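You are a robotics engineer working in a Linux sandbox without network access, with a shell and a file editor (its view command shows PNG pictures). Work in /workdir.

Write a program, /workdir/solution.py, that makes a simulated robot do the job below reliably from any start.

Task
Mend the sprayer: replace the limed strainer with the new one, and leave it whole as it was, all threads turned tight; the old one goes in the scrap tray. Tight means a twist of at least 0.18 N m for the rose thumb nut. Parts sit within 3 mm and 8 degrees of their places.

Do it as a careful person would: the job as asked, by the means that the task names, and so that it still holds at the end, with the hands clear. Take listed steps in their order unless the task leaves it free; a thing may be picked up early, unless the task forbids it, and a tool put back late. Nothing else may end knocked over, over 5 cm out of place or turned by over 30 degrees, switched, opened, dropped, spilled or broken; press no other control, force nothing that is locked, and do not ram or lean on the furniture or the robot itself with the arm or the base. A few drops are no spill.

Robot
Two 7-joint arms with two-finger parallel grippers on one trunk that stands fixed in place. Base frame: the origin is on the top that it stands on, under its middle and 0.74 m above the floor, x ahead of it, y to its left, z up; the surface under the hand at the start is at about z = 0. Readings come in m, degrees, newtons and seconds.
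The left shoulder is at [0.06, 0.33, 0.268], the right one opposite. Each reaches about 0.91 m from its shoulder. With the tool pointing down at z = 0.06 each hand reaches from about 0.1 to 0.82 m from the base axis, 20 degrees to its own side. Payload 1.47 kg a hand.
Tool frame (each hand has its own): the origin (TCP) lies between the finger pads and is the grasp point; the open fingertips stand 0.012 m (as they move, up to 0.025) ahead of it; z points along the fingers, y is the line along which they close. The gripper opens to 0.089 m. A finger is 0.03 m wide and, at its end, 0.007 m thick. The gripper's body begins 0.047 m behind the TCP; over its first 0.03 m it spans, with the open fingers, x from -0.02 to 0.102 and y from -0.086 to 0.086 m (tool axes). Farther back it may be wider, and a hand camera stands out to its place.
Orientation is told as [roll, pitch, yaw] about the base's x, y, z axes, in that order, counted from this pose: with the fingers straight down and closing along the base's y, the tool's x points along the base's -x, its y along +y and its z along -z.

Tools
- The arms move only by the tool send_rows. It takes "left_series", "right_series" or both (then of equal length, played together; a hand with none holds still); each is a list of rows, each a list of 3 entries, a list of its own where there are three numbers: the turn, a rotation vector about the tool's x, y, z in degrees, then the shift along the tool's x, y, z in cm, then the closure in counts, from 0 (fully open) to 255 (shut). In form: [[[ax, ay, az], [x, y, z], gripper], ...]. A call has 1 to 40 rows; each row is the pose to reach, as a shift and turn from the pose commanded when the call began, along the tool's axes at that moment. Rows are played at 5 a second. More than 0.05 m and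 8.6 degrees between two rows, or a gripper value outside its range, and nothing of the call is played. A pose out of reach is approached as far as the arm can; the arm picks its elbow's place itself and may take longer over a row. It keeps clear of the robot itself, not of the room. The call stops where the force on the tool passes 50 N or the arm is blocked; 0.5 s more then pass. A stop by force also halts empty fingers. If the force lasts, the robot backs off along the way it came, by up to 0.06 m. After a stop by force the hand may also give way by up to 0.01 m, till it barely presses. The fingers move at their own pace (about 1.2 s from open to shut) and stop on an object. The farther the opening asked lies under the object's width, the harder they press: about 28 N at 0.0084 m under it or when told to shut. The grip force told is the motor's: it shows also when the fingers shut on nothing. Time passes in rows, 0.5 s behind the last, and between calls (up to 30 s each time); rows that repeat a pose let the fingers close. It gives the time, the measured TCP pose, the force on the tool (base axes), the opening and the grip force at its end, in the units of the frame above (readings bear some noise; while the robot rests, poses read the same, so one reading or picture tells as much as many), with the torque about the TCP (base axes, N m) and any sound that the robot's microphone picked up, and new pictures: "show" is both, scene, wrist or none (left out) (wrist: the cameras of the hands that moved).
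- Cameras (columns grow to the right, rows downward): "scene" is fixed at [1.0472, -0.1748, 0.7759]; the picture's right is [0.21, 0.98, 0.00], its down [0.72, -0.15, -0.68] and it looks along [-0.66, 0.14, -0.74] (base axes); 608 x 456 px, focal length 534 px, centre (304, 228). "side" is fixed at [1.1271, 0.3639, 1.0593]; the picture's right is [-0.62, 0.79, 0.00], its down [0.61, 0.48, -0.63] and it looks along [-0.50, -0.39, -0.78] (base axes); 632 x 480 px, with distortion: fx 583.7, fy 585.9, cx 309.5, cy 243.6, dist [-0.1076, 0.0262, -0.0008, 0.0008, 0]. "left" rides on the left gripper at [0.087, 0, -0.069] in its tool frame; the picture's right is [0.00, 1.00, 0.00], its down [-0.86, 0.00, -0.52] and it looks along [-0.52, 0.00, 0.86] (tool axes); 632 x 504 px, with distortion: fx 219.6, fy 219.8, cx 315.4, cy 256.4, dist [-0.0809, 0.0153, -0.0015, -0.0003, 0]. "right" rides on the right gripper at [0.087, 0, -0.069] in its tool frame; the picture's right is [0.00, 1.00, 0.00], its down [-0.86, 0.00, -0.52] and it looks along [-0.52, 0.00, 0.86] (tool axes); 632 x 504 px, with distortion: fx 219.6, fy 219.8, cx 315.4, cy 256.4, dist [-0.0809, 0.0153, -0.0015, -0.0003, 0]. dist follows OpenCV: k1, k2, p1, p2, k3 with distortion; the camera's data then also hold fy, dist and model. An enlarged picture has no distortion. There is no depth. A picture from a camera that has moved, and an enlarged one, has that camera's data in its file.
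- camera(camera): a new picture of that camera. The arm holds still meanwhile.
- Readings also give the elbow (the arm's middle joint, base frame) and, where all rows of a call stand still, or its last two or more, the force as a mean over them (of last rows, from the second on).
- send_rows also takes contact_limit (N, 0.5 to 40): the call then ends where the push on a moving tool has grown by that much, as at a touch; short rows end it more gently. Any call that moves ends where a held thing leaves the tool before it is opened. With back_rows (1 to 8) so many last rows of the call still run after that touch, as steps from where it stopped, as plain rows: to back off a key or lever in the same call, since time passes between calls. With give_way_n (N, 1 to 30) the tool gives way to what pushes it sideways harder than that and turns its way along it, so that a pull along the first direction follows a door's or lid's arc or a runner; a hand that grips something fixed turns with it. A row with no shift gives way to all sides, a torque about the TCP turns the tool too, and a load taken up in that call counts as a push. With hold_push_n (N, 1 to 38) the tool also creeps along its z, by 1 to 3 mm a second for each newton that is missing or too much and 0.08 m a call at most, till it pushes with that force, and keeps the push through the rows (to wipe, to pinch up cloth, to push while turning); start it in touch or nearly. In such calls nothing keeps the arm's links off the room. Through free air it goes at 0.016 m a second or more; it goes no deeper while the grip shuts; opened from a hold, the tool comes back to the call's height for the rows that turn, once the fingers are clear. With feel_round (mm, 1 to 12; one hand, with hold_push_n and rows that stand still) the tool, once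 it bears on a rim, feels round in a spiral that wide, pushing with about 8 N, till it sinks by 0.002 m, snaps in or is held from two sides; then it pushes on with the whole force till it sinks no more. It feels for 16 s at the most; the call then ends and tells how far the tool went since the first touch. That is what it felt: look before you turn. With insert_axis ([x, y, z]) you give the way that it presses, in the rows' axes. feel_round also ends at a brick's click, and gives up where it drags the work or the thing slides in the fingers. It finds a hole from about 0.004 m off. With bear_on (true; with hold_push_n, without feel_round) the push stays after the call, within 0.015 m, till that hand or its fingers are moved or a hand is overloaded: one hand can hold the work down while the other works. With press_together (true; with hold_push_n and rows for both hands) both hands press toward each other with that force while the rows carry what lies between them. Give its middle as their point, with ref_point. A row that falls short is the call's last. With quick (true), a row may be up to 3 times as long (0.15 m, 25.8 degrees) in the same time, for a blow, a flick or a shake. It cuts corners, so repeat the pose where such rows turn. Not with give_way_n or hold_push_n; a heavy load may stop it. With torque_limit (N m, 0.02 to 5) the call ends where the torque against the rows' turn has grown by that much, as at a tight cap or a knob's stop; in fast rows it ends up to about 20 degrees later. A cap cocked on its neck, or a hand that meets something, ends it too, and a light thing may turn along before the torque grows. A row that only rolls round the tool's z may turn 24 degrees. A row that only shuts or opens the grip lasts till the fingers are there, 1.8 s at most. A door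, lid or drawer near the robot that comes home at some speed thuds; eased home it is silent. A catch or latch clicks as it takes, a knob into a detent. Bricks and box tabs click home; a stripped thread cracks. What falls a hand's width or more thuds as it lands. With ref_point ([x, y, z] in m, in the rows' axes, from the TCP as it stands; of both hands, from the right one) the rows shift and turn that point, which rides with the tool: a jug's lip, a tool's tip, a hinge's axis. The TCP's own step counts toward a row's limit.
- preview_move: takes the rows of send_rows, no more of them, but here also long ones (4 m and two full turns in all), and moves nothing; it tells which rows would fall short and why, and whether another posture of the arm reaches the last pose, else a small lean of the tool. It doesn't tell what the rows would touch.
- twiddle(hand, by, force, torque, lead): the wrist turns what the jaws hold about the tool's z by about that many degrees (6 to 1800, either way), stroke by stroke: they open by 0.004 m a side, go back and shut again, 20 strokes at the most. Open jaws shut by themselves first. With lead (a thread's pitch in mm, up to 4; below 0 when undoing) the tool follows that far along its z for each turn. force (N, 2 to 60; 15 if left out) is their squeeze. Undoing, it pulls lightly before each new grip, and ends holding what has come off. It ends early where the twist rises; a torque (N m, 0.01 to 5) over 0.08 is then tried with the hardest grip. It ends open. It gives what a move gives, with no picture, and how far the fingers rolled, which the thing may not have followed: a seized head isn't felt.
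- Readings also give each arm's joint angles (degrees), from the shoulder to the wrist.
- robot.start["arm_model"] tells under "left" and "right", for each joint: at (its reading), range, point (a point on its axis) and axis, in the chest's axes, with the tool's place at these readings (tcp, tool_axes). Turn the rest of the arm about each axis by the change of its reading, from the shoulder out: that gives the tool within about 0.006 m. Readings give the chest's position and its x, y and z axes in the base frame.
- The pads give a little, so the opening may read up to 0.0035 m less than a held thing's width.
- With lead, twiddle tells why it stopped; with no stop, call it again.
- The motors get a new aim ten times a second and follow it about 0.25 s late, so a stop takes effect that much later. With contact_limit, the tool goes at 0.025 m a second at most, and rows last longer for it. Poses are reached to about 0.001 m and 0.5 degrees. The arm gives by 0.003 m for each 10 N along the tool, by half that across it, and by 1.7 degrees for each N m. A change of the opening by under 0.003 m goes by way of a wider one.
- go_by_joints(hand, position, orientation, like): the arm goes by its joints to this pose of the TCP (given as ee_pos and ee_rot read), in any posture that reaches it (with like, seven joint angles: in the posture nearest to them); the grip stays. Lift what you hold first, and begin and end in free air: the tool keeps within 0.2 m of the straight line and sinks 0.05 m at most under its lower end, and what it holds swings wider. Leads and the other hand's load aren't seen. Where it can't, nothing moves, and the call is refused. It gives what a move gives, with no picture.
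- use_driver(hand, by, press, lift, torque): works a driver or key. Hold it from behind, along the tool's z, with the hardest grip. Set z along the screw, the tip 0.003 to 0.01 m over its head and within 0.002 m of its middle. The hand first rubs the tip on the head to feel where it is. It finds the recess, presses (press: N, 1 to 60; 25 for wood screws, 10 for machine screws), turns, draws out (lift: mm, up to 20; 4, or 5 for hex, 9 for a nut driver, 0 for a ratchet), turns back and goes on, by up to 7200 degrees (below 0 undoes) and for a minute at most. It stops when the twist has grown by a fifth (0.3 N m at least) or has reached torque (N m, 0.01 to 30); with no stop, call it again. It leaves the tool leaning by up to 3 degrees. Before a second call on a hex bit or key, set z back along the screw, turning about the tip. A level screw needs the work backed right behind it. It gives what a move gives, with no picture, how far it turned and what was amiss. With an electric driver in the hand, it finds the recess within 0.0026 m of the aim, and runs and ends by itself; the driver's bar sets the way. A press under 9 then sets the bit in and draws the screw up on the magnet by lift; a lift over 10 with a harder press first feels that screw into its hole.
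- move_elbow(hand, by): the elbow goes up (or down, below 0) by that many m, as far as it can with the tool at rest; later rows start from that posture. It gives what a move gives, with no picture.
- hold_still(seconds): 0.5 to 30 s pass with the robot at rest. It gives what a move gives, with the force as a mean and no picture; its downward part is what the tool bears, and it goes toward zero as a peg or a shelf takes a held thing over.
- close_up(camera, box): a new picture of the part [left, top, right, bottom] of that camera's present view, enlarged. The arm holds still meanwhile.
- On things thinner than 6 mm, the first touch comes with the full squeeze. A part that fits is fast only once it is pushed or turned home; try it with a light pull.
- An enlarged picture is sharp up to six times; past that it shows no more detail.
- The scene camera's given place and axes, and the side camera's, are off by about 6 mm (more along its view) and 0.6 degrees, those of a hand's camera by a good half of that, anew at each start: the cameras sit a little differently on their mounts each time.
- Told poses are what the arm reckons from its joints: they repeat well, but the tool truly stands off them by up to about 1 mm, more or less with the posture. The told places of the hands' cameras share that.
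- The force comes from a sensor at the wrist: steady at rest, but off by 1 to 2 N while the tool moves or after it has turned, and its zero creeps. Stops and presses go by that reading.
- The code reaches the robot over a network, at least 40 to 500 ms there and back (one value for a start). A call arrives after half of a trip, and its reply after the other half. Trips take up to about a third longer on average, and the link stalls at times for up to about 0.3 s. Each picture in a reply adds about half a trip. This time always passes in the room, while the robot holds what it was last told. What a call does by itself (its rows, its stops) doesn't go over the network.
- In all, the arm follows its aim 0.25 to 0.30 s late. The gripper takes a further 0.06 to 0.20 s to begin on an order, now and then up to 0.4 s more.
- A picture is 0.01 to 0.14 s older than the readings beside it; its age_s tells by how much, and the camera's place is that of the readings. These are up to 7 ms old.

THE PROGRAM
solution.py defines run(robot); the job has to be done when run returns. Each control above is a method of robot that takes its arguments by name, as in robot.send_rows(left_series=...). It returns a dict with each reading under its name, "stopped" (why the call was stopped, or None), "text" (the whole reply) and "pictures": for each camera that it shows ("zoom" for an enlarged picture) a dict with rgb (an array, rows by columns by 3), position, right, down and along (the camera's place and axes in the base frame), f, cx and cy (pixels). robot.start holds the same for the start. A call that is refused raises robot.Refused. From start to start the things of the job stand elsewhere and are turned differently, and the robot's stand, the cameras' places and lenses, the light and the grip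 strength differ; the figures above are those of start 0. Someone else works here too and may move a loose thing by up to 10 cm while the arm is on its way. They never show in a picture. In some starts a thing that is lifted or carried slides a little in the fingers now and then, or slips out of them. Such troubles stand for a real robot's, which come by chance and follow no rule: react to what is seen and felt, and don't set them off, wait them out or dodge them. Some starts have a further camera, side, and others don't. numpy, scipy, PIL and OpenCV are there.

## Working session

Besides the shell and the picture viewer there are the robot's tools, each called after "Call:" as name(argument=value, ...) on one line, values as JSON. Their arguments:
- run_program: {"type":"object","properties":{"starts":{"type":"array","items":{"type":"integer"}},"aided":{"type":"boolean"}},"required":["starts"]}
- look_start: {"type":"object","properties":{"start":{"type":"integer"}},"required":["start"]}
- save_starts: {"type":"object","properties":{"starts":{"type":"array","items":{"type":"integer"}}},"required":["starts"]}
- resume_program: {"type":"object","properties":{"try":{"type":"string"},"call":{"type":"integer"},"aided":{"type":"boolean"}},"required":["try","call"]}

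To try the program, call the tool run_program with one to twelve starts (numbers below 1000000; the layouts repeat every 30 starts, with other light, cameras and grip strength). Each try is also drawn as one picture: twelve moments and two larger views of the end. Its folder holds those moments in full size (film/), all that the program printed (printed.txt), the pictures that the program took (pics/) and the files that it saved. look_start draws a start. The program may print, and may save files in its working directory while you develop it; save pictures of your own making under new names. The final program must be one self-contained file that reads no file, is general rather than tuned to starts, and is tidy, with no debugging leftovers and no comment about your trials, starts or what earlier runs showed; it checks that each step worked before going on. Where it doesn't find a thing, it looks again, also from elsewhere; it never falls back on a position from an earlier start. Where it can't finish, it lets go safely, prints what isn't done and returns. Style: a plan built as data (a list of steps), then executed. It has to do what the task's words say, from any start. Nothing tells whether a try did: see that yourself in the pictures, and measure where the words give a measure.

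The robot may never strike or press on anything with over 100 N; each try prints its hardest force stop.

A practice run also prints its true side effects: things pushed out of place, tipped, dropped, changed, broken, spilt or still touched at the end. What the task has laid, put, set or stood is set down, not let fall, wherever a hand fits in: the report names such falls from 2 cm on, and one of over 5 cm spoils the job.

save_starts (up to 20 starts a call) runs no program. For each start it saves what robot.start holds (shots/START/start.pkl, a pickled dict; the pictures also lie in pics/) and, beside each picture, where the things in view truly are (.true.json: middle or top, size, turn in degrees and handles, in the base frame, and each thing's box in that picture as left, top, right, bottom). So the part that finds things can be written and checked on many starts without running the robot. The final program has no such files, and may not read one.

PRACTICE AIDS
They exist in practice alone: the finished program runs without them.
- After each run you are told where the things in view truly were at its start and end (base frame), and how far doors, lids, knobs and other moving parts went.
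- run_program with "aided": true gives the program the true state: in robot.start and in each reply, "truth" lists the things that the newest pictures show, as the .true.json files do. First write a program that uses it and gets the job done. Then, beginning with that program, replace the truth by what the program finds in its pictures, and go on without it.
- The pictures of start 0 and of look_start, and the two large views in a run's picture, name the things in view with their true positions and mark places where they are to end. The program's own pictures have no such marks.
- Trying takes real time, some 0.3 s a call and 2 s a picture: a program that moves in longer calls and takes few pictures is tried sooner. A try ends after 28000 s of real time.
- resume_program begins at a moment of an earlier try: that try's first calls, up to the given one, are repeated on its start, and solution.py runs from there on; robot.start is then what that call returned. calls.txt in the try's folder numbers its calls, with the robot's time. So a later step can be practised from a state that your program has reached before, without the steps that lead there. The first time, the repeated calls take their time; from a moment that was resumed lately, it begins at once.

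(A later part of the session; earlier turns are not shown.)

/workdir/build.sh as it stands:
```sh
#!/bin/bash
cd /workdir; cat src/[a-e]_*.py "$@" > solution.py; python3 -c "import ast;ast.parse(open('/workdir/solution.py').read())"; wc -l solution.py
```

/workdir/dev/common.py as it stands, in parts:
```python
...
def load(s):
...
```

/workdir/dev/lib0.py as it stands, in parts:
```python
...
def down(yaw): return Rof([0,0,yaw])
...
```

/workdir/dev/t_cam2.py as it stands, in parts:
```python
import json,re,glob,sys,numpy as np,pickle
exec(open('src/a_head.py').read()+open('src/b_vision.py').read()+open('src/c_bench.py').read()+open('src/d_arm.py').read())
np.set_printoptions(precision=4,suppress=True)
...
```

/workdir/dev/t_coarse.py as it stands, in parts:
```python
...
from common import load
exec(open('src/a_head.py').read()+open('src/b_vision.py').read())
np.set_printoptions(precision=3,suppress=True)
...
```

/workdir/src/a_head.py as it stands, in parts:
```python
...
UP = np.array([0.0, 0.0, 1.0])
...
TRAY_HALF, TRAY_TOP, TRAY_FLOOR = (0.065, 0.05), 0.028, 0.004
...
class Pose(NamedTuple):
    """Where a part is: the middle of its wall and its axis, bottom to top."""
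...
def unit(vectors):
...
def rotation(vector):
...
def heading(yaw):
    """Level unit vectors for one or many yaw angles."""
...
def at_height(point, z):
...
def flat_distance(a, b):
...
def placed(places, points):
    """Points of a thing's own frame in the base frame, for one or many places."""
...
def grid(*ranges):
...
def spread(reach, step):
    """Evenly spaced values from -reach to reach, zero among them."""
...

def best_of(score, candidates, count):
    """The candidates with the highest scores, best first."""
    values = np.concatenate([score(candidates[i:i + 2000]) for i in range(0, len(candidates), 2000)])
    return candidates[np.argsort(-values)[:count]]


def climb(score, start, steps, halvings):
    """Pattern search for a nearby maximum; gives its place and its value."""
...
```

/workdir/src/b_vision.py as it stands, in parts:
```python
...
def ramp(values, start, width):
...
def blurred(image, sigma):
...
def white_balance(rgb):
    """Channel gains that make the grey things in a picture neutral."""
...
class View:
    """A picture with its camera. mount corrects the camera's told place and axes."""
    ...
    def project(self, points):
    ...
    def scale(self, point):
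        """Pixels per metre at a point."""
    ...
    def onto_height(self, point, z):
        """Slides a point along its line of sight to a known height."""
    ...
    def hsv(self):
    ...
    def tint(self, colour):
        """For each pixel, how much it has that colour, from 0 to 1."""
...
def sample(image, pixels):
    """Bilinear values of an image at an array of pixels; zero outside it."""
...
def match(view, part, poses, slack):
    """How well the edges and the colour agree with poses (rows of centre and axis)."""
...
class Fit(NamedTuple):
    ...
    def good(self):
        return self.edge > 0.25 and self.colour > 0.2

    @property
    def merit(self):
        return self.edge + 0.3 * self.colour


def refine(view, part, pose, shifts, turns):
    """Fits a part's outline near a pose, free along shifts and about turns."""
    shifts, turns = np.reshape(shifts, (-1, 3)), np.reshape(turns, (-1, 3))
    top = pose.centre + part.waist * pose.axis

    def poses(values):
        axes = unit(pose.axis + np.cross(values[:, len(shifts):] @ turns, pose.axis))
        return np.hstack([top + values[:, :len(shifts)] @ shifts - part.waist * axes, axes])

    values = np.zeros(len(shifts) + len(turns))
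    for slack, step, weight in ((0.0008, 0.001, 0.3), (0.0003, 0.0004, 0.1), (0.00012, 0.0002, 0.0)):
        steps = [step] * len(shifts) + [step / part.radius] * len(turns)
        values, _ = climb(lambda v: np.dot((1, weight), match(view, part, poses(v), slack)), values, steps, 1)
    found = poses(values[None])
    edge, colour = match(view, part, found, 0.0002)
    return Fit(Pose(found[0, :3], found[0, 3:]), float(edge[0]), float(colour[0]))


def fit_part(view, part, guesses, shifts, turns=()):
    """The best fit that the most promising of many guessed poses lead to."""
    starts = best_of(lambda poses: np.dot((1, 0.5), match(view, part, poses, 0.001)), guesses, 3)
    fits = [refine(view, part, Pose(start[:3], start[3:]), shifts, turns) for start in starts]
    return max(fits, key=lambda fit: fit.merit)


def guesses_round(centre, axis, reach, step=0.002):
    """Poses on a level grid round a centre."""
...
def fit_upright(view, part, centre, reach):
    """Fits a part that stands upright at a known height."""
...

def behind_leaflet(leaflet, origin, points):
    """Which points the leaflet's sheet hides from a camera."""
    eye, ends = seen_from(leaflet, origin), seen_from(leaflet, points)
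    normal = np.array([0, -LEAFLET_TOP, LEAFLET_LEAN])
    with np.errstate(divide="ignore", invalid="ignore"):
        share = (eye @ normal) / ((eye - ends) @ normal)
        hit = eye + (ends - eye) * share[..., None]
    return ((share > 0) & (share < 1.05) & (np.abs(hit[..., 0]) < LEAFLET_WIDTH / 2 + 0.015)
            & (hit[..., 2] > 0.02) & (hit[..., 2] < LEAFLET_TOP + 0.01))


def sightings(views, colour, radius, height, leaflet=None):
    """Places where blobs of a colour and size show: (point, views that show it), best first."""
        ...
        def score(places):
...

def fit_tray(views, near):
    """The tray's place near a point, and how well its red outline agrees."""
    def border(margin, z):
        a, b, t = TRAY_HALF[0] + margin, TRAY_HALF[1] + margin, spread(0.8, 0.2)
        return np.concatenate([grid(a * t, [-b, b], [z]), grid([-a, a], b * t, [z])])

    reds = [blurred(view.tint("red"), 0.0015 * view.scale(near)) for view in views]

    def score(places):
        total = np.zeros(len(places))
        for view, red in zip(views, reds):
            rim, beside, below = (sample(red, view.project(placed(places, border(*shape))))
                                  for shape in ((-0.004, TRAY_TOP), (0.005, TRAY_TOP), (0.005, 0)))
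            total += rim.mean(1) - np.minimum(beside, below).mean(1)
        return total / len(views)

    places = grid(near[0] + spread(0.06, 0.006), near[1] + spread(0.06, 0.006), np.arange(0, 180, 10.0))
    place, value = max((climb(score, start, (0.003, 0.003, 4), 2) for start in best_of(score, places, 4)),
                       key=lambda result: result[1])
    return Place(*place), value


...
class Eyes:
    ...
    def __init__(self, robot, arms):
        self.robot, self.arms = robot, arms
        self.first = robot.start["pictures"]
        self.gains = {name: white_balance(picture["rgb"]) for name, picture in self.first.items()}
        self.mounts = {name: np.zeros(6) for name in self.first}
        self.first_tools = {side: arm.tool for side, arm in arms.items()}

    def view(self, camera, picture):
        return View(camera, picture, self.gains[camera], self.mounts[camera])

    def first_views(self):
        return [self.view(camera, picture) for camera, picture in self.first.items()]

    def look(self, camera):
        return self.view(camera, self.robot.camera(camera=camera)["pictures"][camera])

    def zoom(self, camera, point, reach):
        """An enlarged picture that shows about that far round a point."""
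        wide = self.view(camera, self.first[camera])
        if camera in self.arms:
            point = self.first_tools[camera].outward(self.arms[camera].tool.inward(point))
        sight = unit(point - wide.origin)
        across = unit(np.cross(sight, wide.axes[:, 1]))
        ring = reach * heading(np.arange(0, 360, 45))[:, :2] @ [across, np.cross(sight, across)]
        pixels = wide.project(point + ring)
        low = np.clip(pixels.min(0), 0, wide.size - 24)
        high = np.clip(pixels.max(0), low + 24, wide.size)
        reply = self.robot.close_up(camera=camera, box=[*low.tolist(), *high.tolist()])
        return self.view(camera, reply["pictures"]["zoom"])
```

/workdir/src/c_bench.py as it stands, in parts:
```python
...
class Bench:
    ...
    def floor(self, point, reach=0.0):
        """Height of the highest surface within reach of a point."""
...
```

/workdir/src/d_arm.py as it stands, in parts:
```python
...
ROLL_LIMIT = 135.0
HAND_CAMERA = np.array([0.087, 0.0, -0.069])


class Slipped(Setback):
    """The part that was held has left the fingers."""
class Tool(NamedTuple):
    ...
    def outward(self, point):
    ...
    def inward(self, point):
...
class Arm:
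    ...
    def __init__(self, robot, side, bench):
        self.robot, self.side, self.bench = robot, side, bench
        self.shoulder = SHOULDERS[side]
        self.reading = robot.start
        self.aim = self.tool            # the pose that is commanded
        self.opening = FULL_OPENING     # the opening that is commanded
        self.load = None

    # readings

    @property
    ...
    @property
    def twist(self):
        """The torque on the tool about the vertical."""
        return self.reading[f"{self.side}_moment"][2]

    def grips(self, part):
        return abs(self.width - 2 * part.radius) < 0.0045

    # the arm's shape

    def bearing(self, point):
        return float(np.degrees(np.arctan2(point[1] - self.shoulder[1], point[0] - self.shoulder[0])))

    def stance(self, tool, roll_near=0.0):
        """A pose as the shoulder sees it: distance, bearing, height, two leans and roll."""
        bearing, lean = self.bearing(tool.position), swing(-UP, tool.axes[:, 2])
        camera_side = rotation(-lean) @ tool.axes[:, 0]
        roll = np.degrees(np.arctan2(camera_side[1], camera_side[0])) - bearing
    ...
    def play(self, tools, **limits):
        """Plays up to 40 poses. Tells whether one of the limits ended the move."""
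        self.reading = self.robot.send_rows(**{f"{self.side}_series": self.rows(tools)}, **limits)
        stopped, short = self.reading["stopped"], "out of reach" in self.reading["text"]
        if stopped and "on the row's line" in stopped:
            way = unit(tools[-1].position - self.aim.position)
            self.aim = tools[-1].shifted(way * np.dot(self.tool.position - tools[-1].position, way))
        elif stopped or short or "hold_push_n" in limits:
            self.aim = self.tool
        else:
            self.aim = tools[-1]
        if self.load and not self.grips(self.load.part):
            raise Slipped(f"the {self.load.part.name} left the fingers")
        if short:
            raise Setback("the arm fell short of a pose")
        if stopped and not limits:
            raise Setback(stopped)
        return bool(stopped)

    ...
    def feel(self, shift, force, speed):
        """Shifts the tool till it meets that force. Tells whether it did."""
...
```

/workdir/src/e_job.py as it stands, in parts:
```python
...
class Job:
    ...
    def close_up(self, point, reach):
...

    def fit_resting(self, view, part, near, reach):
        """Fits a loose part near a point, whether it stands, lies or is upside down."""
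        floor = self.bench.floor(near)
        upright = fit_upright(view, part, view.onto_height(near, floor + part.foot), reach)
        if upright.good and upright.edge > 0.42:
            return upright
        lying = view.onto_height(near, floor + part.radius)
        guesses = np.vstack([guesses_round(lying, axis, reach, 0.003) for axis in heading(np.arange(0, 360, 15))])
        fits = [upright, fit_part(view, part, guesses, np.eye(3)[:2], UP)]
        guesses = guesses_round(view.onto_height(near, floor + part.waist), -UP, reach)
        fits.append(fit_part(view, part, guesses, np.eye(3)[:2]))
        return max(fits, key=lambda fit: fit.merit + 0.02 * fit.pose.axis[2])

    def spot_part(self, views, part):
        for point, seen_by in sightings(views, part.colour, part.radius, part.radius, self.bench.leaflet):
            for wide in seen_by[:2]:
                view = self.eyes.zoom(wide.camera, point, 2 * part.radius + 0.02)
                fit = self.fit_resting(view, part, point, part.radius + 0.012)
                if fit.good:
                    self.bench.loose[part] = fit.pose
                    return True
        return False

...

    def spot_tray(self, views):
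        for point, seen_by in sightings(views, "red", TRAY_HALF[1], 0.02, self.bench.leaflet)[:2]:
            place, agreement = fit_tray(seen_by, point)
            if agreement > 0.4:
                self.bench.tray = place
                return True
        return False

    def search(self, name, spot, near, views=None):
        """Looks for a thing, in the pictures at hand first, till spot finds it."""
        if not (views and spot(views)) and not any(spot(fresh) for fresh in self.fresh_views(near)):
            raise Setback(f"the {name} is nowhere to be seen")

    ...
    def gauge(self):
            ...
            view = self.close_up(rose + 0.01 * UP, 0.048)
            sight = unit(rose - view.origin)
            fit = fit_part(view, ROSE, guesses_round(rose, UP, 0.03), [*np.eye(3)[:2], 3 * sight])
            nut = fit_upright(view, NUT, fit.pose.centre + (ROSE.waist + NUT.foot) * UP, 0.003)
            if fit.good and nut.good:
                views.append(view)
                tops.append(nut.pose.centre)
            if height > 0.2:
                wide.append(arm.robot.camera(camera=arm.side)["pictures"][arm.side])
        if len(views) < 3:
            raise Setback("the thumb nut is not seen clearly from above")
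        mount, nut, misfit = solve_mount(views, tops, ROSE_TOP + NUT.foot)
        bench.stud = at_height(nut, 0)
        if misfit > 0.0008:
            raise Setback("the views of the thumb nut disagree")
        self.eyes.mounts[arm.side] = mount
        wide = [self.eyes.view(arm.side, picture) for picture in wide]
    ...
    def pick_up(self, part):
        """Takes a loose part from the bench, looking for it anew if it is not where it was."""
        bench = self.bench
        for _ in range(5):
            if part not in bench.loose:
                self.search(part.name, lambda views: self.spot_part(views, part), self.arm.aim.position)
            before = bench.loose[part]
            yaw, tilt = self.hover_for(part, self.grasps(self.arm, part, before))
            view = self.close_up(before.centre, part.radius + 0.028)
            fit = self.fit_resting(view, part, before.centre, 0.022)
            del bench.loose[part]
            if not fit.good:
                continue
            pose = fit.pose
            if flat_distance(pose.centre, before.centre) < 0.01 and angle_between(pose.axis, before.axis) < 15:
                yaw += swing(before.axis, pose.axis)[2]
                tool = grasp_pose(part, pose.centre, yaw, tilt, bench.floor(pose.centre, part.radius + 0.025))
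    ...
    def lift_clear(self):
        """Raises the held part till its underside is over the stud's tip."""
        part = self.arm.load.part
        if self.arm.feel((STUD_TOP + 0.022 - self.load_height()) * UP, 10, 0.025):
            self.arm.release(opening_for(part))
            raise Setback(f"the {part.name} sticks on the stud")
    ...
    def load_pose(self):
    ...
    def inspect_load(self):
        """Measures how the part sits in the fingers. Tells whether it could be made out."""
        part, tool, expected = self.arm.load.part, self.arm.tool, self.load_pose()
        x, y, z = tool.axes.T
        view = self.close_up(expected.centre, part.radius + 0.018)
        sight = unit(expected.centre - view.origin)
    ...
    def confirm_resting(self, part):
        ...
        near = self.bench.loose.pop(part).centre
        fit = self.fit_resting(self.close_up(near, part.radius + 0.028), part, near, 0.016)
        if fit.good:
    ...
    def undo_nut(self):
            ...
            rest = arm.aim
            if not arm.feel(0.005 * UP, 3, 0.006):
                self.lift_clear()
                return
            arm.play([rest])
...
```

```bash
cd /workdir; python3 - <<'E'
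import re
def sub(f,a,b,n=1):
    s=open(f).read(); assert s.count(a)>=1,(f,a); open(f,'w').write(s.replace(a,b) if n==0 else s.replace(a,b,n))
V='src/b_vision.py'; J='src/e_job.py'; A='src/d_arm.py'
sub(V,"""        return self.edge > 0.25 and self.colour > 0.2
""","""        return self.edge > 0.25 and self.colour > 0.15
""")
sub(V,"return self.edge + 0.3 * self.colour","return self.edge + 0.3 * min(self.colour, 0.3)")
sub(V,"""    for slack, step, weight in ((0.0008, 0.001, 0.3), (0.0003, 0.0004, 0.1), (0.00012, 0.0002, 0.0)):
        steps = [step] * len(shifts) + [step / part.radius] * len(turns)
        values, _ = climb(lambda v: np.dot((1, weight), match(view, part, poses(v), slack)), values, steps, 1)
""","""    for slack, step in ((0.0008, 0.001), (0.0003, 0.0004), (0.00012, 0.0002)):
        steps = [step] * len(shifts) + [step / part.radius] * len(turns)
        values, _ = climb(lambda v: match(view, part, poses(v), slack)[0], values, steps, 1)
""")
sub(V,"""    starts = best_of(lambda poses: np.dot((1, 0.5), match(view, part, poses, 0.001)), guesses, 3)
    fits = [refine(view, part, Pose(start[:3], start[3:]), shifts, turns) for start in starts]
""","""    edge, colour = in_batches(lambda poses: match(view, part, poses, 0.001), guesses)
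    # Glare can bleach a top face, so one of the rankings asks for little colour.
    starts = {k for enough in (1, 0.2) for k in np.argsort(-edge - 0.5 * np.minimum(colour, enough))[:3]}
    fits = [refine(view, part, Pose(*np.split(guesses[k], 2)), shifts, turns) for k in starts]
""")
sub('src/a_head.py','''def best_of(score, candidates, count):
    """The candidates with the highest scores, best first."""
    values = np.concatenate([score(candidates[i:i + 2000]) for i in range(0, len(candidates), 2000)])
    return candidates[np.argsort(-values)[:count]]
''','''def in_batches(score, candidates):
    return np.hstack([score(candidates[i:i + 2000]) for i in range(0, len(candidates), 2000)])


def best_of(score, candidates, count):
    """The candidates with the highest scores, best first."""
    return candidates[np.argsort(-in_batches(score, candidates))[:count]]
''')
sub(V,'''def behind_leaflet(''','''def fit_resting(view, part, near, reach, floor):
    """Fits a loose part near a point, whether it stands, lies or is upside down."""
    upright = fit_upright(view, part, view.onto_height(near, floor + part.foot), reach)
    if upright.good and upright.edge > 0.42:
        return upright
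    lying = view.onto_height(near, floor + part.radius)
    guesses = np.vstack([guesses_round(lying, axis, reach, 0.003) for axis in heading(np.arange(0, 360, 15))])
    fits = [upright, fit_part(view, part, guesses, np.eye(3)[:2], UP)]
    guesses = guesses_round(view.onto_height(near, floor + part.waist), -UP, reach)
    fits.append(fit_part(view, part, guesses, np.eye(3)[:2]))
    return max(fits, key=lambda fit: fit.merit + 0.02 * fit.pose.axis[2])


def fit_held(view, part, expected, axes):
    """Fits a part between the pads of a tool with these axes, where it may have slid or swung."""
    x, y, z = axes.T
    sight = unit(expected.centre - view.origin)
    moves = grid(spread(0.012, 0.002), spread(0.016, 0.002), spread(48, 8))
    guesses = np.hstack([expected.centre + moves[:, :2] @ [x, z],
                         rotation(np.outer(moves[:, 2], y)) @ expected.axis])
    moved = fit_part(view, part, guesses, [np.cross(sight, y), y, 3 * sight], y)
    unmoved = refine(view, part, expected, [np.cross(expected.axis, y), y], ())
    near = np.linalg.norm(unmoved.pose.centre - expected.centre) < 0.002
    return unmoved if unmoved.edge > (0.85 if near else 1) * moved.edge else moved


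def behind_leaflet(''')
s=open(J).read()
i=s.index('    def fit_resting(self'); j=s.index('    def spot_part')
s=s[:i]+'''    def look_for(self, part, camera, near, reach):
        """Fits a loose part in a new enlarged picture of the bench round a point."""
        view = self.eyes.zoom(camera, near, part.radius + reach + 0.007)
        return fit_resting(view, part, near, reach, self.bench.floor(near))

'''+s[j:]
s=s.replace('''                view = self.eyes.zoom(wide.camera, point, 2 * part.radius + 0.02)
                fit = self.fit_resting(view, part, point, part.radius + 0.012)
''','''                fit = self.look_for(part, wide.camera, point, part.radius + 0.012)
''')
s=s.replace('''            view = self.close_up(before.centre, part.radius + 0.028)
            fit = self.fit_resting(view, part, before.centre, 0.022)
''','''            fit = self.look_for(part, self.arm.side, before.centre, 0.022)
''')
s=s.replace("self.fit_resting(self.close_up(near, part.radius + 0.028), part, near, 0.016)","self.look_for(part, self.arm.side, near, 0.018)")
i=s.index('        x, y, z = tool.axes.T\n'); j=s.index('        if fit.good:\n            self.arm.load = Load')
s=s[:i]+"        fit = fit_held(view, part, self.load_pose(), tool.axes)\n"+s[j:]
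s=s.replace("        part, tool, expected = self.arm.load.part, self.arm.tool, self.load_pose()\n","""        part = self.arm.load.part
        view, tool = self.close_up(self.load_pose().centre, part.radius + 0.018), self.arm.tool
""")
i=s.index('    def spot_tray'); j=s.index('    def search')
s=s[:i]+'''    def spot_tray(self, views):
        bench = self.bench
        candidates = sightings(views, "red", TRAY_HALF[1], 0.02, bench.leaflet)
        if bench.tray is not None:
            candidates.append((at_height(bench.tray, 0.02), views[:1]))
        fits = [fit_tray(seen_by, point) for point, seen_by in candidates]
        place, agreement = max(fits, key=lambda fit: fit[1], default=(None, 0))
        if agreement > 0.5:
            bench.tray = place
        return agreement > 0.5

'''+s[j:]
s=s.replace('''            if not arm.feel(0.005 * UP, 3, 0.006):
                self.lift_clear()
''','''            if not arm.feel(0.005 * UP, 5, 0.006):
                self.lift_clear()
''')
open(J,'w').write(s)
sub(V,'''            total += rim.mean(1) - np.minimum(beside, below).mean(1)
''','''            gaudy = ramp(sample(view.hsv[1], view.project(placed(places, border(0.04, 0)))), 0.35, 0.1)
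            total += rim.mean(1) - np.minimum(beside, below).mean(1) - np.maximum(gaudy.mean(1) - 0.3, 0)
''')
sub(V,'''        self.first_tools = {side: arm.tool for side, arm in arms.items()}
''','''        self.first_tools = {side: arm.tool for side, arm in arms.items()}

    def shoot(self, camera, box=None):
        """A new picture. A hand's camera is placed by the readings of its settled arm."""
        arm = self.arms.get(camera)
        if arm:
            arm.settle()
        reply = self.robot.close_up(camera=camera, box=box) if box else self.robot.camera(camera=camera)
        picture = reply["pictures"]["zoom" if box else camera]
        if arm:
            on_tool = self.first_tools[camera].inward(self.first[camera]["position"])
            picture = dict(picture, position=arm.tool.outward(on_tool))
        return picture
''')
sub(V,'''self.view(camera, self.robot.camera(camera=camera)["pictures"][camera])''','''self.view(camera, self.shoot(camera))''')
sub(V,'''        reply = self.robot.close_up(camera=camera, box=[*low.tolist(), *high.tolist()])
        return self.view(camera, reply["pictures"]["zoom"])
''','''        return self.view(camera, self.shoot(camera, [*low.tolist(), *high.tolist()]))
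''')
sub(J,'''wide.append(arm.robot.camera(camera=arm.side)["pictures"][arm.side])''','''wide.append(self.eyes.shoot(arm.side))''')
sub(A,"HAND_CAMERA = np.array([0.087, 0.0, -0.069])\n","")
sub(A,"        self.load = None\n\n    # readings","        self.load = None\n        self.settled = True\n\n    # readings")
sub(A,'''    # the arm's shape
''','''    def check_load(self):
        if self.load and not self.grips(self.load.part):
            raise Slipped(f"the {self.load.part.name} left the fingers")

    def settle(self):
        """Lets the arm come to rest after a move and reads it anew."""
        if not self.settled:
            self.reading, self.settled = self.robot.hold_still(seconds=0.6), True
            self.check_load()

    # the arm's shape
''')
sub(A,'''        if self.load and not self.grips(self.load.part):
            raise Slipped(f"the {self.load.part.name} left the fingers")
        if short:''','''        self.check_load()
        if short:''')
sub(A,'''        stopped, short = self''','''        self.settled = False
        stopped, short = self''')
E
cat > dev/dbg.py <<'E'


# ---- development wrapper (not part of the final program)
import time as _time, pickle as _pickle, functools as _ft, re as _re, os as _os
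np.set_printoptions(precision=4, suppress=True, linewidth=200)
_S={'n':0,'truth':{},'t':0,'pic':None}
def _log(*a):
    with open('log.txt','a') as f: print(f"[{_S['n']} {_S['t']}]",*a,file=f)
def _short(l):
    l=_re.sub(r'stopped in row (\d+) \(\w+ hand\): the force on the tool changed by as much as was asked.*',r'STOP\1',l)
    return _re.sub(r'stopped in row (\d+) \(\w+ hand\): the torque grew by the amount asked.*',r'TORQ\1',l)
class _Proxy:
    def __init__(s,r): s._r=r; s.start=r.start; s.Refused=r.Refused; s.h='right'
    def __getattr__(s,name):
        f=getattr(s._r,name)
        def call(**kw):
            try: rep=f(**kw)
            except Exception as e:
                _log('REFUSED',name,e); raise
            _S['n']+=1; _S['t']=rep.get('time',_S['t'])
            if name in('send_rows','hold_still','go_by_joints','move_elbow'):
                if name=='send_rows': s.h='left' if 'left_series' in kw else 'right'
                h=s.h
                extra=[_short(l) for l in rep['text'].split('\n') if not l.startswith(('left_','right_','left joints allow','right joints allow','chest','time'))]
                _log(' ',h[0],len(kw[h+'_series']) if name=='send_rows' else name[:4],*[f'{k[:7]}={v}' for k,v in kw.items() if 'series' not in k and k not in('insert_axis','seconds')],rep[h+'_ee_pos'],rep[h+'_ee_rot'],'F',rep[h+'_force'],'Mz',rep[h+'_moment'][2],'w',rep[h+'_width'],rep[h+'_finger_force'],'q',[round(q) for q in rep[h+'_joint angles']],*extra)
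            elif name=='preview_move' and 'every row' not in rep['text']: _log('  preview',rep['text'][-200:])
            elif name in('camera','close_up') and _re.search('thud|sound|click|crack',rep['text']): _log('  pic text',rep['text'])
            if rep.get('truth'):
                tr={t['name']:(t['centre'],t.get('tilt'),t.get('yaw')) for t in rep['truth'] if 'centre' in t}
                ch={k:v for k,v in tr.items() if _S['truth'].get(k)!=v}
                if ch: _log('     TRUTH',ch)
                _S['truth'].update(tr)
            return {k:v for k,v in rep.items() if k!='truth'}
        return call
def _fmt(x):
    if isinstance(x,Part): return x.name
    if isinstance(x,Fit): return f"Fit({x.pose.centre} {x.pose.axis.round(2)} e={x.edge:.2f} c={x.colour:.2f})"
    if isinstance(x,View): return x.camera
    if isinstance(x,(bool,np.bool_,float,int,str,type(None))): return str(round(x,4) if isinstance(x,float) else x)
    if isinstance(x,np.ndarray) and x.size<8: return str(x)
    if isinstance(x,tuple) and not isinstance(x,Tool): return '('+' '.join(_fmt(v) for v in x)+')'
    return ''
_vinit=View.__init__
def _vi(self,camera,picture,gains,mount):
    _vinit(self,camera,picture,gains,mount); self._src=(camera,picture,gains,np.array(mount))
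View.__init__=_vi
def _plain(v):
    if isinstance(v,View):
        c,p,g,m=v._src; return ('view',c,dict(p,rgb=cv2.imencode('.png',p['rgb'])[1]),g,m)
    if isinstance(v,Part): return ('part',v.name)
    if isinstance(v,Pose): return ('pose',*v)
    return v
_depth=[0]
def _wrap(f,name):
    @_ft.wraps(f)
    def g(*a,**k):
        top=name in _FITS and not _depth[0]
        if name in _FITS: _depth[0]+=1
        t=_time.process_time()
        try: r=f(*a,**k)
        finally:
            if name in _FITS: _depth[0]-=1
        if top:
            with open('cases.pkl','ab') as fh: _pickle.dump(dict(n=_S['n'],f=name,args=[_plain(v) for v in a],truth=dict(_S['truth'])),fh)
        if top or name not in _FITS:
            _log(name,*[_fmt(v) for v in a if isinstance(v,(Part,View))],'->',_fmt(r),(_fmt(a[0].arm.load.pose) if name=='inspect_load' else _fmt(a[0].bench.stud) if name in('gauge','is_on_stud') else a[0].arm.side if name=='choose_arm' else ''),f'{_time.process_time()-t:.1f}s')
        return r
    return g
_FITS=('fit_part','fit_upright','fit_resting','fit_held','refine')
for _n in _FITS+('find_leaflet','fit_tray','find_handle','solve_mount'): globals()[_n]=_wrap(globals()[_n],_n)
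for _n in ('choose_arm','hover_for','inspect_load','is_on_stud','slide_on','nut_height','tray_tilt','tray_has_moved'):
    if hasattr(Job,_n): setattr(Job,_n,_wrap(getattr(Job,_n),_n))
_print=print
def print(*a,**k):
    if 'file' not in k: _log('###',*a)
    _print(*a,**k)
_carry=carry_out
def carry_out(step,job,troubles):
    r=_carry(step,job,troubles)
    with open('state.txt','a') as f:
        b=job.bench; L=lambda v:None if v is None else np.asarray(v).tolist()
        _print(repr(dict(n=_S['n'],what=step.what,side=job.arm.side,stud=L(b.stud),handle=b.handle,leaflet=L(b.leaflet),tray=L(b.tray),on=[p.name for p in b.on_stud],loose={p.name:L(v) for p,v in b.loose.items()},mount=L(job.eyes.mounts[job.arm.side]),rolls=L(job.rolls),opening=job.arm.opening,gains={k:L(v) for k,v in job.eyes.gains.items()})),file=f)
    return r
_run=run
def run(robot):
    t=_time.process_time()
    _run(_Proxy(robot))
    print('cpu',round(_time.process_time()-t))
E
./build.sh dev/dbg.py; python3 dev/t_coarse.py 0 1 2 3 4 5 6 7 8 9 & python3 dev/t_coarse.py 10 11 12 13 14 15 16 17 18 19; wait
```

```text
1732 solution.py
0 rose [22, 634, 412, 43, 234] handle 6 2.16 leaf (array([7., 3.]), 0) 1.2 new [3] tray 8 0 0.78 t 2.8 3.8
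1 rose [8, 386, 61, 437, 65] handle 6 1.61 leaf (array([-2., -2.]), -1) 1.39 new [7] tray 2 0 0.84 t 1.9 2.6
2 rose [14, 371, 633, 307, 128] handle 8 2.73 leaf (array([1., 3.]), 1) 2.0 new [4] tray 4 -1 0.75 t 2.4 3.2
3 rose [14, 382, 581, 288, 421] handle 6 1.58 leaf (array([-6., -0.]), 0) 1.01 new [7] tray 2 1 0.78 t 2.0 2.6
4 rose [27, 415, 340, 450, 399] handle 10 1.24 leaf (array([-2., -8.]), -1) 0.99 new [5] tray 1 2 0.55 t 2.5 3.2
5 rose [22, 44, 357, 312] handle -2 1.25 leaf (array([9., 5.]), 0) 0.78 new [2] tray 3 0 0.7 t 2.1 2.6
6 rose [23, 434] handle 50 0.95 leaf None 0.06 new [6] tray 6 -1 0.62 t 3.1 3.8
7 rose [22, 48, 315, 334, 247] handle -2 1.0 leaf (array([11.,  9.]), 2) 0.8 new [2] tray 0 0 0.73 t 2.5 3.2
8 rose [22, 48, 435, 433, 614] handle -3 1.72 leaf (array([ 4., -2.]), 0) 1.23 new [2] tray 1 0 0.74 t 2.8 3.8
9 rose [14, 513, 696, 429, 277] handle 6 1.88 leaf (array([-1.,  1.]), 1) 0.49 new [9] tray 3 0 0.89 t 2.2 2.8
10 rose [12, 326, 494, 54, 319] handle 6 1.76 leaf (array([-8.,  0.]), 0) 1.09 new [8] tray 1 0 0.62 t 2.6 3.5
11 rose [12, 300, 275] handle 4 1.63 leaf (array([-7., -1.]), 1) 0.74 new [3] tray 3 0 0.99 t 2.1 2.7
12 rose [15, 50, 404, 591, 68] handle -2 2.43 leaf (array([6., 6.]), 0) 1.08 new [5] tray 9 -2 0.52 t 2.8 3.6
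13 rose [33, 462, 408, 644, 237] handle -4 1.71 leaf (array([ 12., -18.]), -1) 0.68 new [6] tray 1 -1 0.63 t 1.9 2.5
14 rose [8, 409, 586, 552, 213] handle -2 3.11 leaf (array([ 21., -16.]), 0) 0.7 new [6] tray 7 2 0.77 t 2.5 3.3
15 rose [14, 446, 352, 466, 198] handle 4 1.59 leaf (array([-7., -8.]), 0) 0.92 new [3] tray 2 1 0.66 t 1.9 2.5
16 rose [17, 60, 474, 55, 347] handle 4 2.73 leaf (array([-4.,  0.]), 0) 0.85 new [8] tray 5 0 0.61 t 3.0 3.8
17 rose [30, 342, 254, 234, 466] handle -3 1.16 leaf (array([-5., -1.]), 0) 0.53 new [3] tray 26 0 0.9 t 2.5 2.9
18 rose [18, 456, 709, 138, 312] handle 8 2.66 leaf (array([-0., -7.]), -1) 1.2 new [4] tray 9 0 0.77 t 3.2 4.0
19 rose [14, 616, 916, 294, 534] handle 1 1.74 leaf (array([2., 2.]), 0) 1.6 new [11] tray 2 0 0.95 t 2.1 2.8
```

```bash
cd /workdir; python3 - <<'E'
V='src/b_vision.py'; J='src/e_job.py'
s=open(V).read()
i=s.index('def fit_tray'); j=s.index('    places = grid(near[0] + spread(0.06')
s=s[:i]+'''def fit_tray(view, near):
    """The tray's place near a point, and how well its red outline on the grey bench agrees."""
    red = blurred(view.tint("red"), 0.0015 * view.scale(near))
    gaudy = ramp(view.hsv[1], 0.35, 0.1)

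    def along_border(image, places, margin, z):
        a, b, t = TRAY_HALF[0] + margin, TRAY_HALF[1] + margin, spread(0.8, 0.2)
        border = np.concatenate([grid(a * t, [-b, b], [z]), grid([-a, a], b * t, [z])])
        return sample(image, view.project(placed(places, border)))

    def score(places):
        rim = along_border(red, places, -0.004, TRAY_TOP)
        outside = np.minimum(along_border(red, places, 0.005, TRAY_TOP), along_border(red, places, 0.005, 0))
        return (rim - outside).mean(1) - np.maximum(along_border(gaudy, places, 0.04, 0).mean(1) - 0.3, 0)

'''+s[j:]
open(V,'w').write(s)
s=open(J).read()
s=s.replace("fits = [fit_tray(seen_by, point) for point, seen_by in candidates]","fits = [fit_tray(view, point) for point, seen_by in candidates for view in seen_by]")
s=s.replace("""        if agreement > 0.5:
            bench.tray = place
        return agreement > 0.5
""","""        if agreement > 0.55:
            bench.tray = place
        return agreement > 0.55
""")
open(J,'w').write(s)
E
cat > dev/t_tray.py <<'E'
import sys,time,json; sys.path.insert(0,'dev')
from common import load
from PIL import Image
exec(open('src/a_head.py').read()+open('src/b_vision.py').read())
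for s in range(20):
    st,th=load(s); t=time.time()
    V=[View(n,p,white_balance(p['rgb']),np.zeros(6)) for n,p in st['pictures'].items()]
    G=th['gun scrap']
    r=[(round(a,2),v.camera,round(flat_distance(p,G['top'])*1000)) for pt,sb in sightings(V,'red',0.05,0.02) for v in sb for p,a in [fit_tray(v,pt)]]
    print(s,sorted(r)[::-1],round(time.time()-t,1))
st,th=load(0)
for n in (131,135,141,144):
    f=f'runs/007_start0/pics/{n}_right'
    p=json.load(open(f+'.json')); p['rgb']=np.array(Image.open(f+'.png').convert('RGB')); p['position']=np.array(p['position'])
    v=View('right',p,white_balance(st['pictures']['right']['rgb']),np.zeros(6))
    print(n,[(round(a,2),round(flat_distance(q,[.675,-.04])*1000)) for pt,sb in sightings([v],'red',0.05,0.02)+[(np.array([.68,-.04,.02]),0)] for q,a in [fit_tray(v,pt)]])
E
python3 dev/t_tray.py
```

```text
0 [(0.99, 'scene', 9), (0.99, 'scene', 9), (0.99, 'scene', 9), (0.99, 'scene', 8), (0.99, 'scene', 8), (0.98, 'side', 9), (0.98, 'right', 11), (0.98, 'right', 11), (0.97, 'side', 9), (0.97, 'side', 9), (0.97, 'side', 9), (0.97, 'right', 11), (0.97, 'right', 11), (0.97, 'right', 10), (0.96, 'left', 4), (0.96, 'left', 4), (0.95, 'left', 4), (0.95, 'left', 4), (0.94, 'left', 4), (0.5, 'side', 20)] 2.7
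1 [(1.0, 'left', 2), (1.0, 'left', 2), (1.0, 'left', 2), (1.0, 'left', 2), (0.99, 'right', 3), (0.98, 'side', 5), (0.98, 'side', 5), (0.98, 'side', 5), (0.98, 'right', 3), (0.98, 'right', 3), (0.97, 'side', 5), (0.97, 'side', 5), (0.97, 'scene', 13), (0.97, 'scene', 13), (0.97, 'scene', 12), (0.97, 'scene', 12), (0.54, 'scene', 34), (0.52, 'right', 20), (0.48, 'left', 18), (0.42, 'right', 31)] 2.6
2 [(0.99, 'scene', 7), (0.99, 'scene', 7), (0.99, 'scene', 7), (0.99, 'scene', 7), (0.99, 'scene', 7), (0.96, 'left', 2), (0.96, 'left', 2), (0.95, 'left', 2), (0.94, 'left', 2), (0.94, 'left', 2), (0.76, 'side', 8), (0.76, 'side', 8), (0.76, 'side', 7), (0.76, 'side', 6), (0.58, 'right', 10), (0.44, 'right', 11), (0.39, 'side', 33), (0.38, 'right', 72)] 2.1
3 [(0.98, 'left', 5), (0.98, 'left', 5), (0.98, 'left', 5), (0.98, 'left', 5), (0.98, 'left', 5), (0.96, 'scene', 15), (0.96, 'scene', 15), (0.96, 'scene', 15), (0.95, 'side', 15), (0.95, 'side', 15), (0.95, 'scene', 15), (0.95, 'scene', 14), (0.94, 'side', 15), (0.94, 'side', 15), (0.94, 'side', 15), (0.92, 'right', 3), (0.92, 'right', 3), (0.53, 'right', 16), (0.44, 'right', 24), (0.44, 'right', 19)] 2.7
4 [(0.98, 'side', 10), (0.98, 'side', 9), (0.98, 'side', 9), (0.97, 'side', 10), (0.94, 'right', 6), (0.93, 'right', 6), (0.93, 'right', 6), (0.5, 'right', 20), (0.45, 'side', 34), (0.36, 'scene', 2), (0.35, 'scene', 96), (0.35, 'scene', 95), (0.28, 'left', 41), (0.25, 'left', 119)] 1.8
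5 [(1.0, 'left', 5), (1.0, 'left', 5), (1.0, 'left', 4), (1.0, 'left', 4), (1.0, 'left', 4), (0.98, 'side', 25), (0.98, 'side', 24), (0.98, 'side', 24), (0.98, 'side', 24), (0.98, 'scene', 17), (0.98, 'scene', 17), (0.98, 'scene', 16), (0.98, 'scene', 16), (0.98, 'scene', 16), (0.94, 'right', 3), (0.93, 'right', 3), (0.51, 'right', 21), (0.43, 'right', 19)] 2.1
6 [(0.99, 'scene', 9), (0.99, 'scene', 9), (0.99, 'scene', 9), (0.99, 'scene', 9), (0.99, 'scene', 8), (0.93, 'left', 11), (0.93, 'left', 11), (0.92, 'left', 11), (0.47, 'left', 22), (0.42, 'left', 25)] 1.4
7 [(0.98, 'scene', 12), (0.98, 'scene', 12), (0.98, 'scene', 12), (0.98, 'scene', 12), (0.98, 'right', 5), (0.98, 'right', 5), (0.98, 'left', 3), (0.98, 'left', 3), (0.98, 'left', 3), (0.97, 'side', 20), (0.97, 'side', 20), (0.97, 'scene', 12), (0.97, 'left', 3), (0.97, 'left', 3), (0.96, 'side', 20), (0.96, 'side', 20), (0.96, 'side', 20), (0.56, 'right', 16), (0.54, 'right', 12), (0.42, 'right', 30)] 2.5
8 [(1.0, 'left', 4), (1.0, 'left', 3), (0.99, 'right', 1), (0.99, 'right', 1), (0.99, 'right', 1), (0.99, 'right', 1), (0.99, 'left', 4), (0.99, 'left', 3), (0.97, 'side', 5), (0.97, 'side', 4), (0.96, 'side', 5), (0.96, 'side', 4), (0.59, 'scene', 23), (0.52, 'side', 16), (0.48, 'right', 17), (0.47, 'left', 18), (0.46, 'scene', 36)] 2.2
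9 [(1.0, 'right', 4), (1.0, 'right', 4), (1.0, 'right', 4), (1.0, 'right', 4), (1.0, 'left', 6), (1.0, 'left', 6), (1.0, 'left', 5), (1.0, 'left', 5), (1.0, 'left', 5), (0.98, 'scene', 8), (0.98, 'scene', 8), (0.98, 'scene', 8), (0.98, 'scene', 7), (0.95, 'side', 10), (0.95, 'side', 9), (0.95, 'side', 9), (0.94, 'side', 10), (0.94, 'side', 9), (0.51, 'scene', 16), (0.49, 'right', 18)] 2.7
10 [(0.98, 'left', 8), (0.98, 'left', 7), (0.97, 'left', 8), (0.97, 'left', 8), (0.97, 'left', 8), (0.95, 'scene', 21), (0.95, 'scene', 20), (0.94, 'scene', 21), (0.94, 'scene', 20), (0.94, 'scene', 20), (0.82, 'side', 3), (0.82, 'side', 2), (0.81, 'side', 3), (0.81, 'side', 2), (0.75, 'side', 7), (0.69, 'right', 2), (0.69, 'right', 2), (0.66, 'right', 22), (0.65, 'right', 24)] 2.6
11 [(1.0, 'right', 2), (1.0, 'right', 2), (1.0, 'right', 2), (1.0, 'right', 2), (1.0, 'right', 2), (1.0, 'left', 4), (1.0, 'left', 4), (1.0, 'left', 4), (1.0, 'left', 4), (1.0, 'left', 4), (0.98, 'scene', 5), (0.98, 'scene', 5), (0.98, 'scene', 5), (0.98, 'scene', 5), (0.97, 'scene', 5), (0.94, 'side', 55), (0.94, 'side', 54), (0.93, 'side', 55)] 2.3
12 [(0.98, 'scene', 11), (0.98, 'scene', 11), (0.98, 'scene', 11), (0.96, 'right', 7), (0.96, 'right', 7), (0.95, 'right', 7), (0.95, 'right', 7), (0.94, 'right', 7), (0.61, 'side', 30), (0.6, 'side', 30), (0.56, 'side', 26), (0.56, 'side', 25), (0.56, 'side', 25), (0.48, 'left', 25), (0.47, 'left', 24), (0.38, 'left', 59), (0.37, 'left', 59)] 2.1
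13 [(1.0, 'left', 5), (1.0, 'left', 5), (1.0, 'left', 5), (1.0, 'left', 5), (1.0, 'left', 5), (0.99, 'right', 4), (0.99, 'right', 4), (0.99, 'right', 4), (0.99, 'right', 4), (0.99, 'right', 3), (0.97, 'scene', 14), (0.97, 'scene', 14), (0.97, 'scene', 14), (0.96, 'scene', 14), (0.96, 'scene', 14), (0.47, 'side', 24), (0.47, 'side', 24), (0.47, 'side', 23), (0.47, 'side', 22)] 2.4
14 [(1.0, 'right', 2), (1.0, 'right', 2), (1.0, 'right', 2), (1.0, 'right', 2), (1.0, 'left', 10), (1.0, 'left', 10), (1.0, 'left', 10), (1.0, 'left', 10), (1.0, 'left', 9), (0.98, 'side', 6), (0.98, 'side', 6), (0.97, 'side', 6), (0.97, 'side', 6), (0.95, 'scene', 34), (0.95, 'scene', 34), (0.94, 'scene', 34), (0.75, 'scene', 16), (0.75, 'scene', 16), (0.56, 'side', 15), (0.46, 'right', 18)] 2.6
15 [(1.0, 'right', 6), (1.0, 'left', 5), (1.0, 'left', 5), (1.0, 'left', 5), (1.0, 'left', 5), (0.99, 'side', 6), (0.99, 'side', 6), (0.99, 'side', 6), (0.99, 'side', 6), (0.99, 'right', 6), (0.99, 'right', 6), (0.97, 'scene', 17), (0.97, 'scene', 16), (0.97, 'scene', 16), (0.97, 'scene', 16), (0.96, 'scene', 16), (0.52, 'right', 7), (0.51, 'side', 20), (0.5, 'right', 25), (0.49, 'left', 18)] 2.7
16 [(0.99, 'scene', 14), (0.99, 'scene', 14), (0.99, 'scene', 14), (0.99, 'scene', 14), (0.98, 'side', 7), (0.98, 'side', 7), (0.97, 'side', 7), (0.97, 'side', 7), (0.97, 'side', 7), (0.96, 'right', 9), (0.96, 'right', 9), (0.95, 'right', 9), (0.78, 'left', 9), (0.77, 'left', 10), (0.76, 'left', 10), (0.75, 'right', 10), (0.65, 'left', 23), (0.48, 'right', 26)] 2.5
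17 [(0.99, 'side', 11), (0.99, 'side', 11), (0.99, 'side', 10), (0.99, 'side', 10), (0.91, 'scene', 27), (0.91, 'scene', 27), (0.91, 'scene', 27), (0.9, 'scene', 27), (0.71, 'scene', 47), (0.5, 'side', 17)] 1.4
18 [(0.99, 'scene', 10), (0.99, 'scene', 10), (0.99, 'scene', 10), (0.99, 'scene', 10), (0.99, 'scene', 10), (0.98, 'side', 12), (0.98, 'side', 12), (0.98, 'side', 12), (0.98, 'side', 11), (0.98, 'side', 11), (0.97, 'right', 6), (0.96, 'right', 6), (0.95, 'right', 6), (0.95, 'right', 6), (0.94, 'right', 6), (0.74, 'left', 16), (0.73, 'left', 15), (0.72, 'left', 15), (0.47, 'left', 27), (0.46, 'left', 8)] 2.6
19 [(1.0, 'right', 5), (1.0, 'right', 5), (1.0, 'right', 5), (1.0, 'right', 5), (1.0, 'right', 4), (0.99, 'left', 5), (0.99, 'left', 5), (0.99, 'left', 5), (0.99, 'left', 5), (0.97, 'scene', 3), (0.97, 'scene', 3), (0.96, 'scene', 3), (0.96, 'scene', 2), (0.52, 'left', 14), (0.49, 'scene', 33), (0.47, 'side', 17), (0.47, 'side', 17), (0.47, 'side', 17), (0.32, 'side', 61)] 2.4
131 [(0.36, 474), (0.69, 6), (0.4, 428), (0.23, 614), (0.69, 6), (0.68, 6)]
135 [(0.0, 81)]
141 [(0.73, 2), (0.73, 2), (0.71, 2), (0.72, 2)]
144 [(0.65, 2), (0.65, 2), (0.62, 2), (0.64, 2)]
```

```bash
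cd /workdir; sed -i 's/agreement > 0.55/agreement > 0.5/' src/e_job.py; ./build.sh dev/dbg.py
```

```text
1730 solution.py
```

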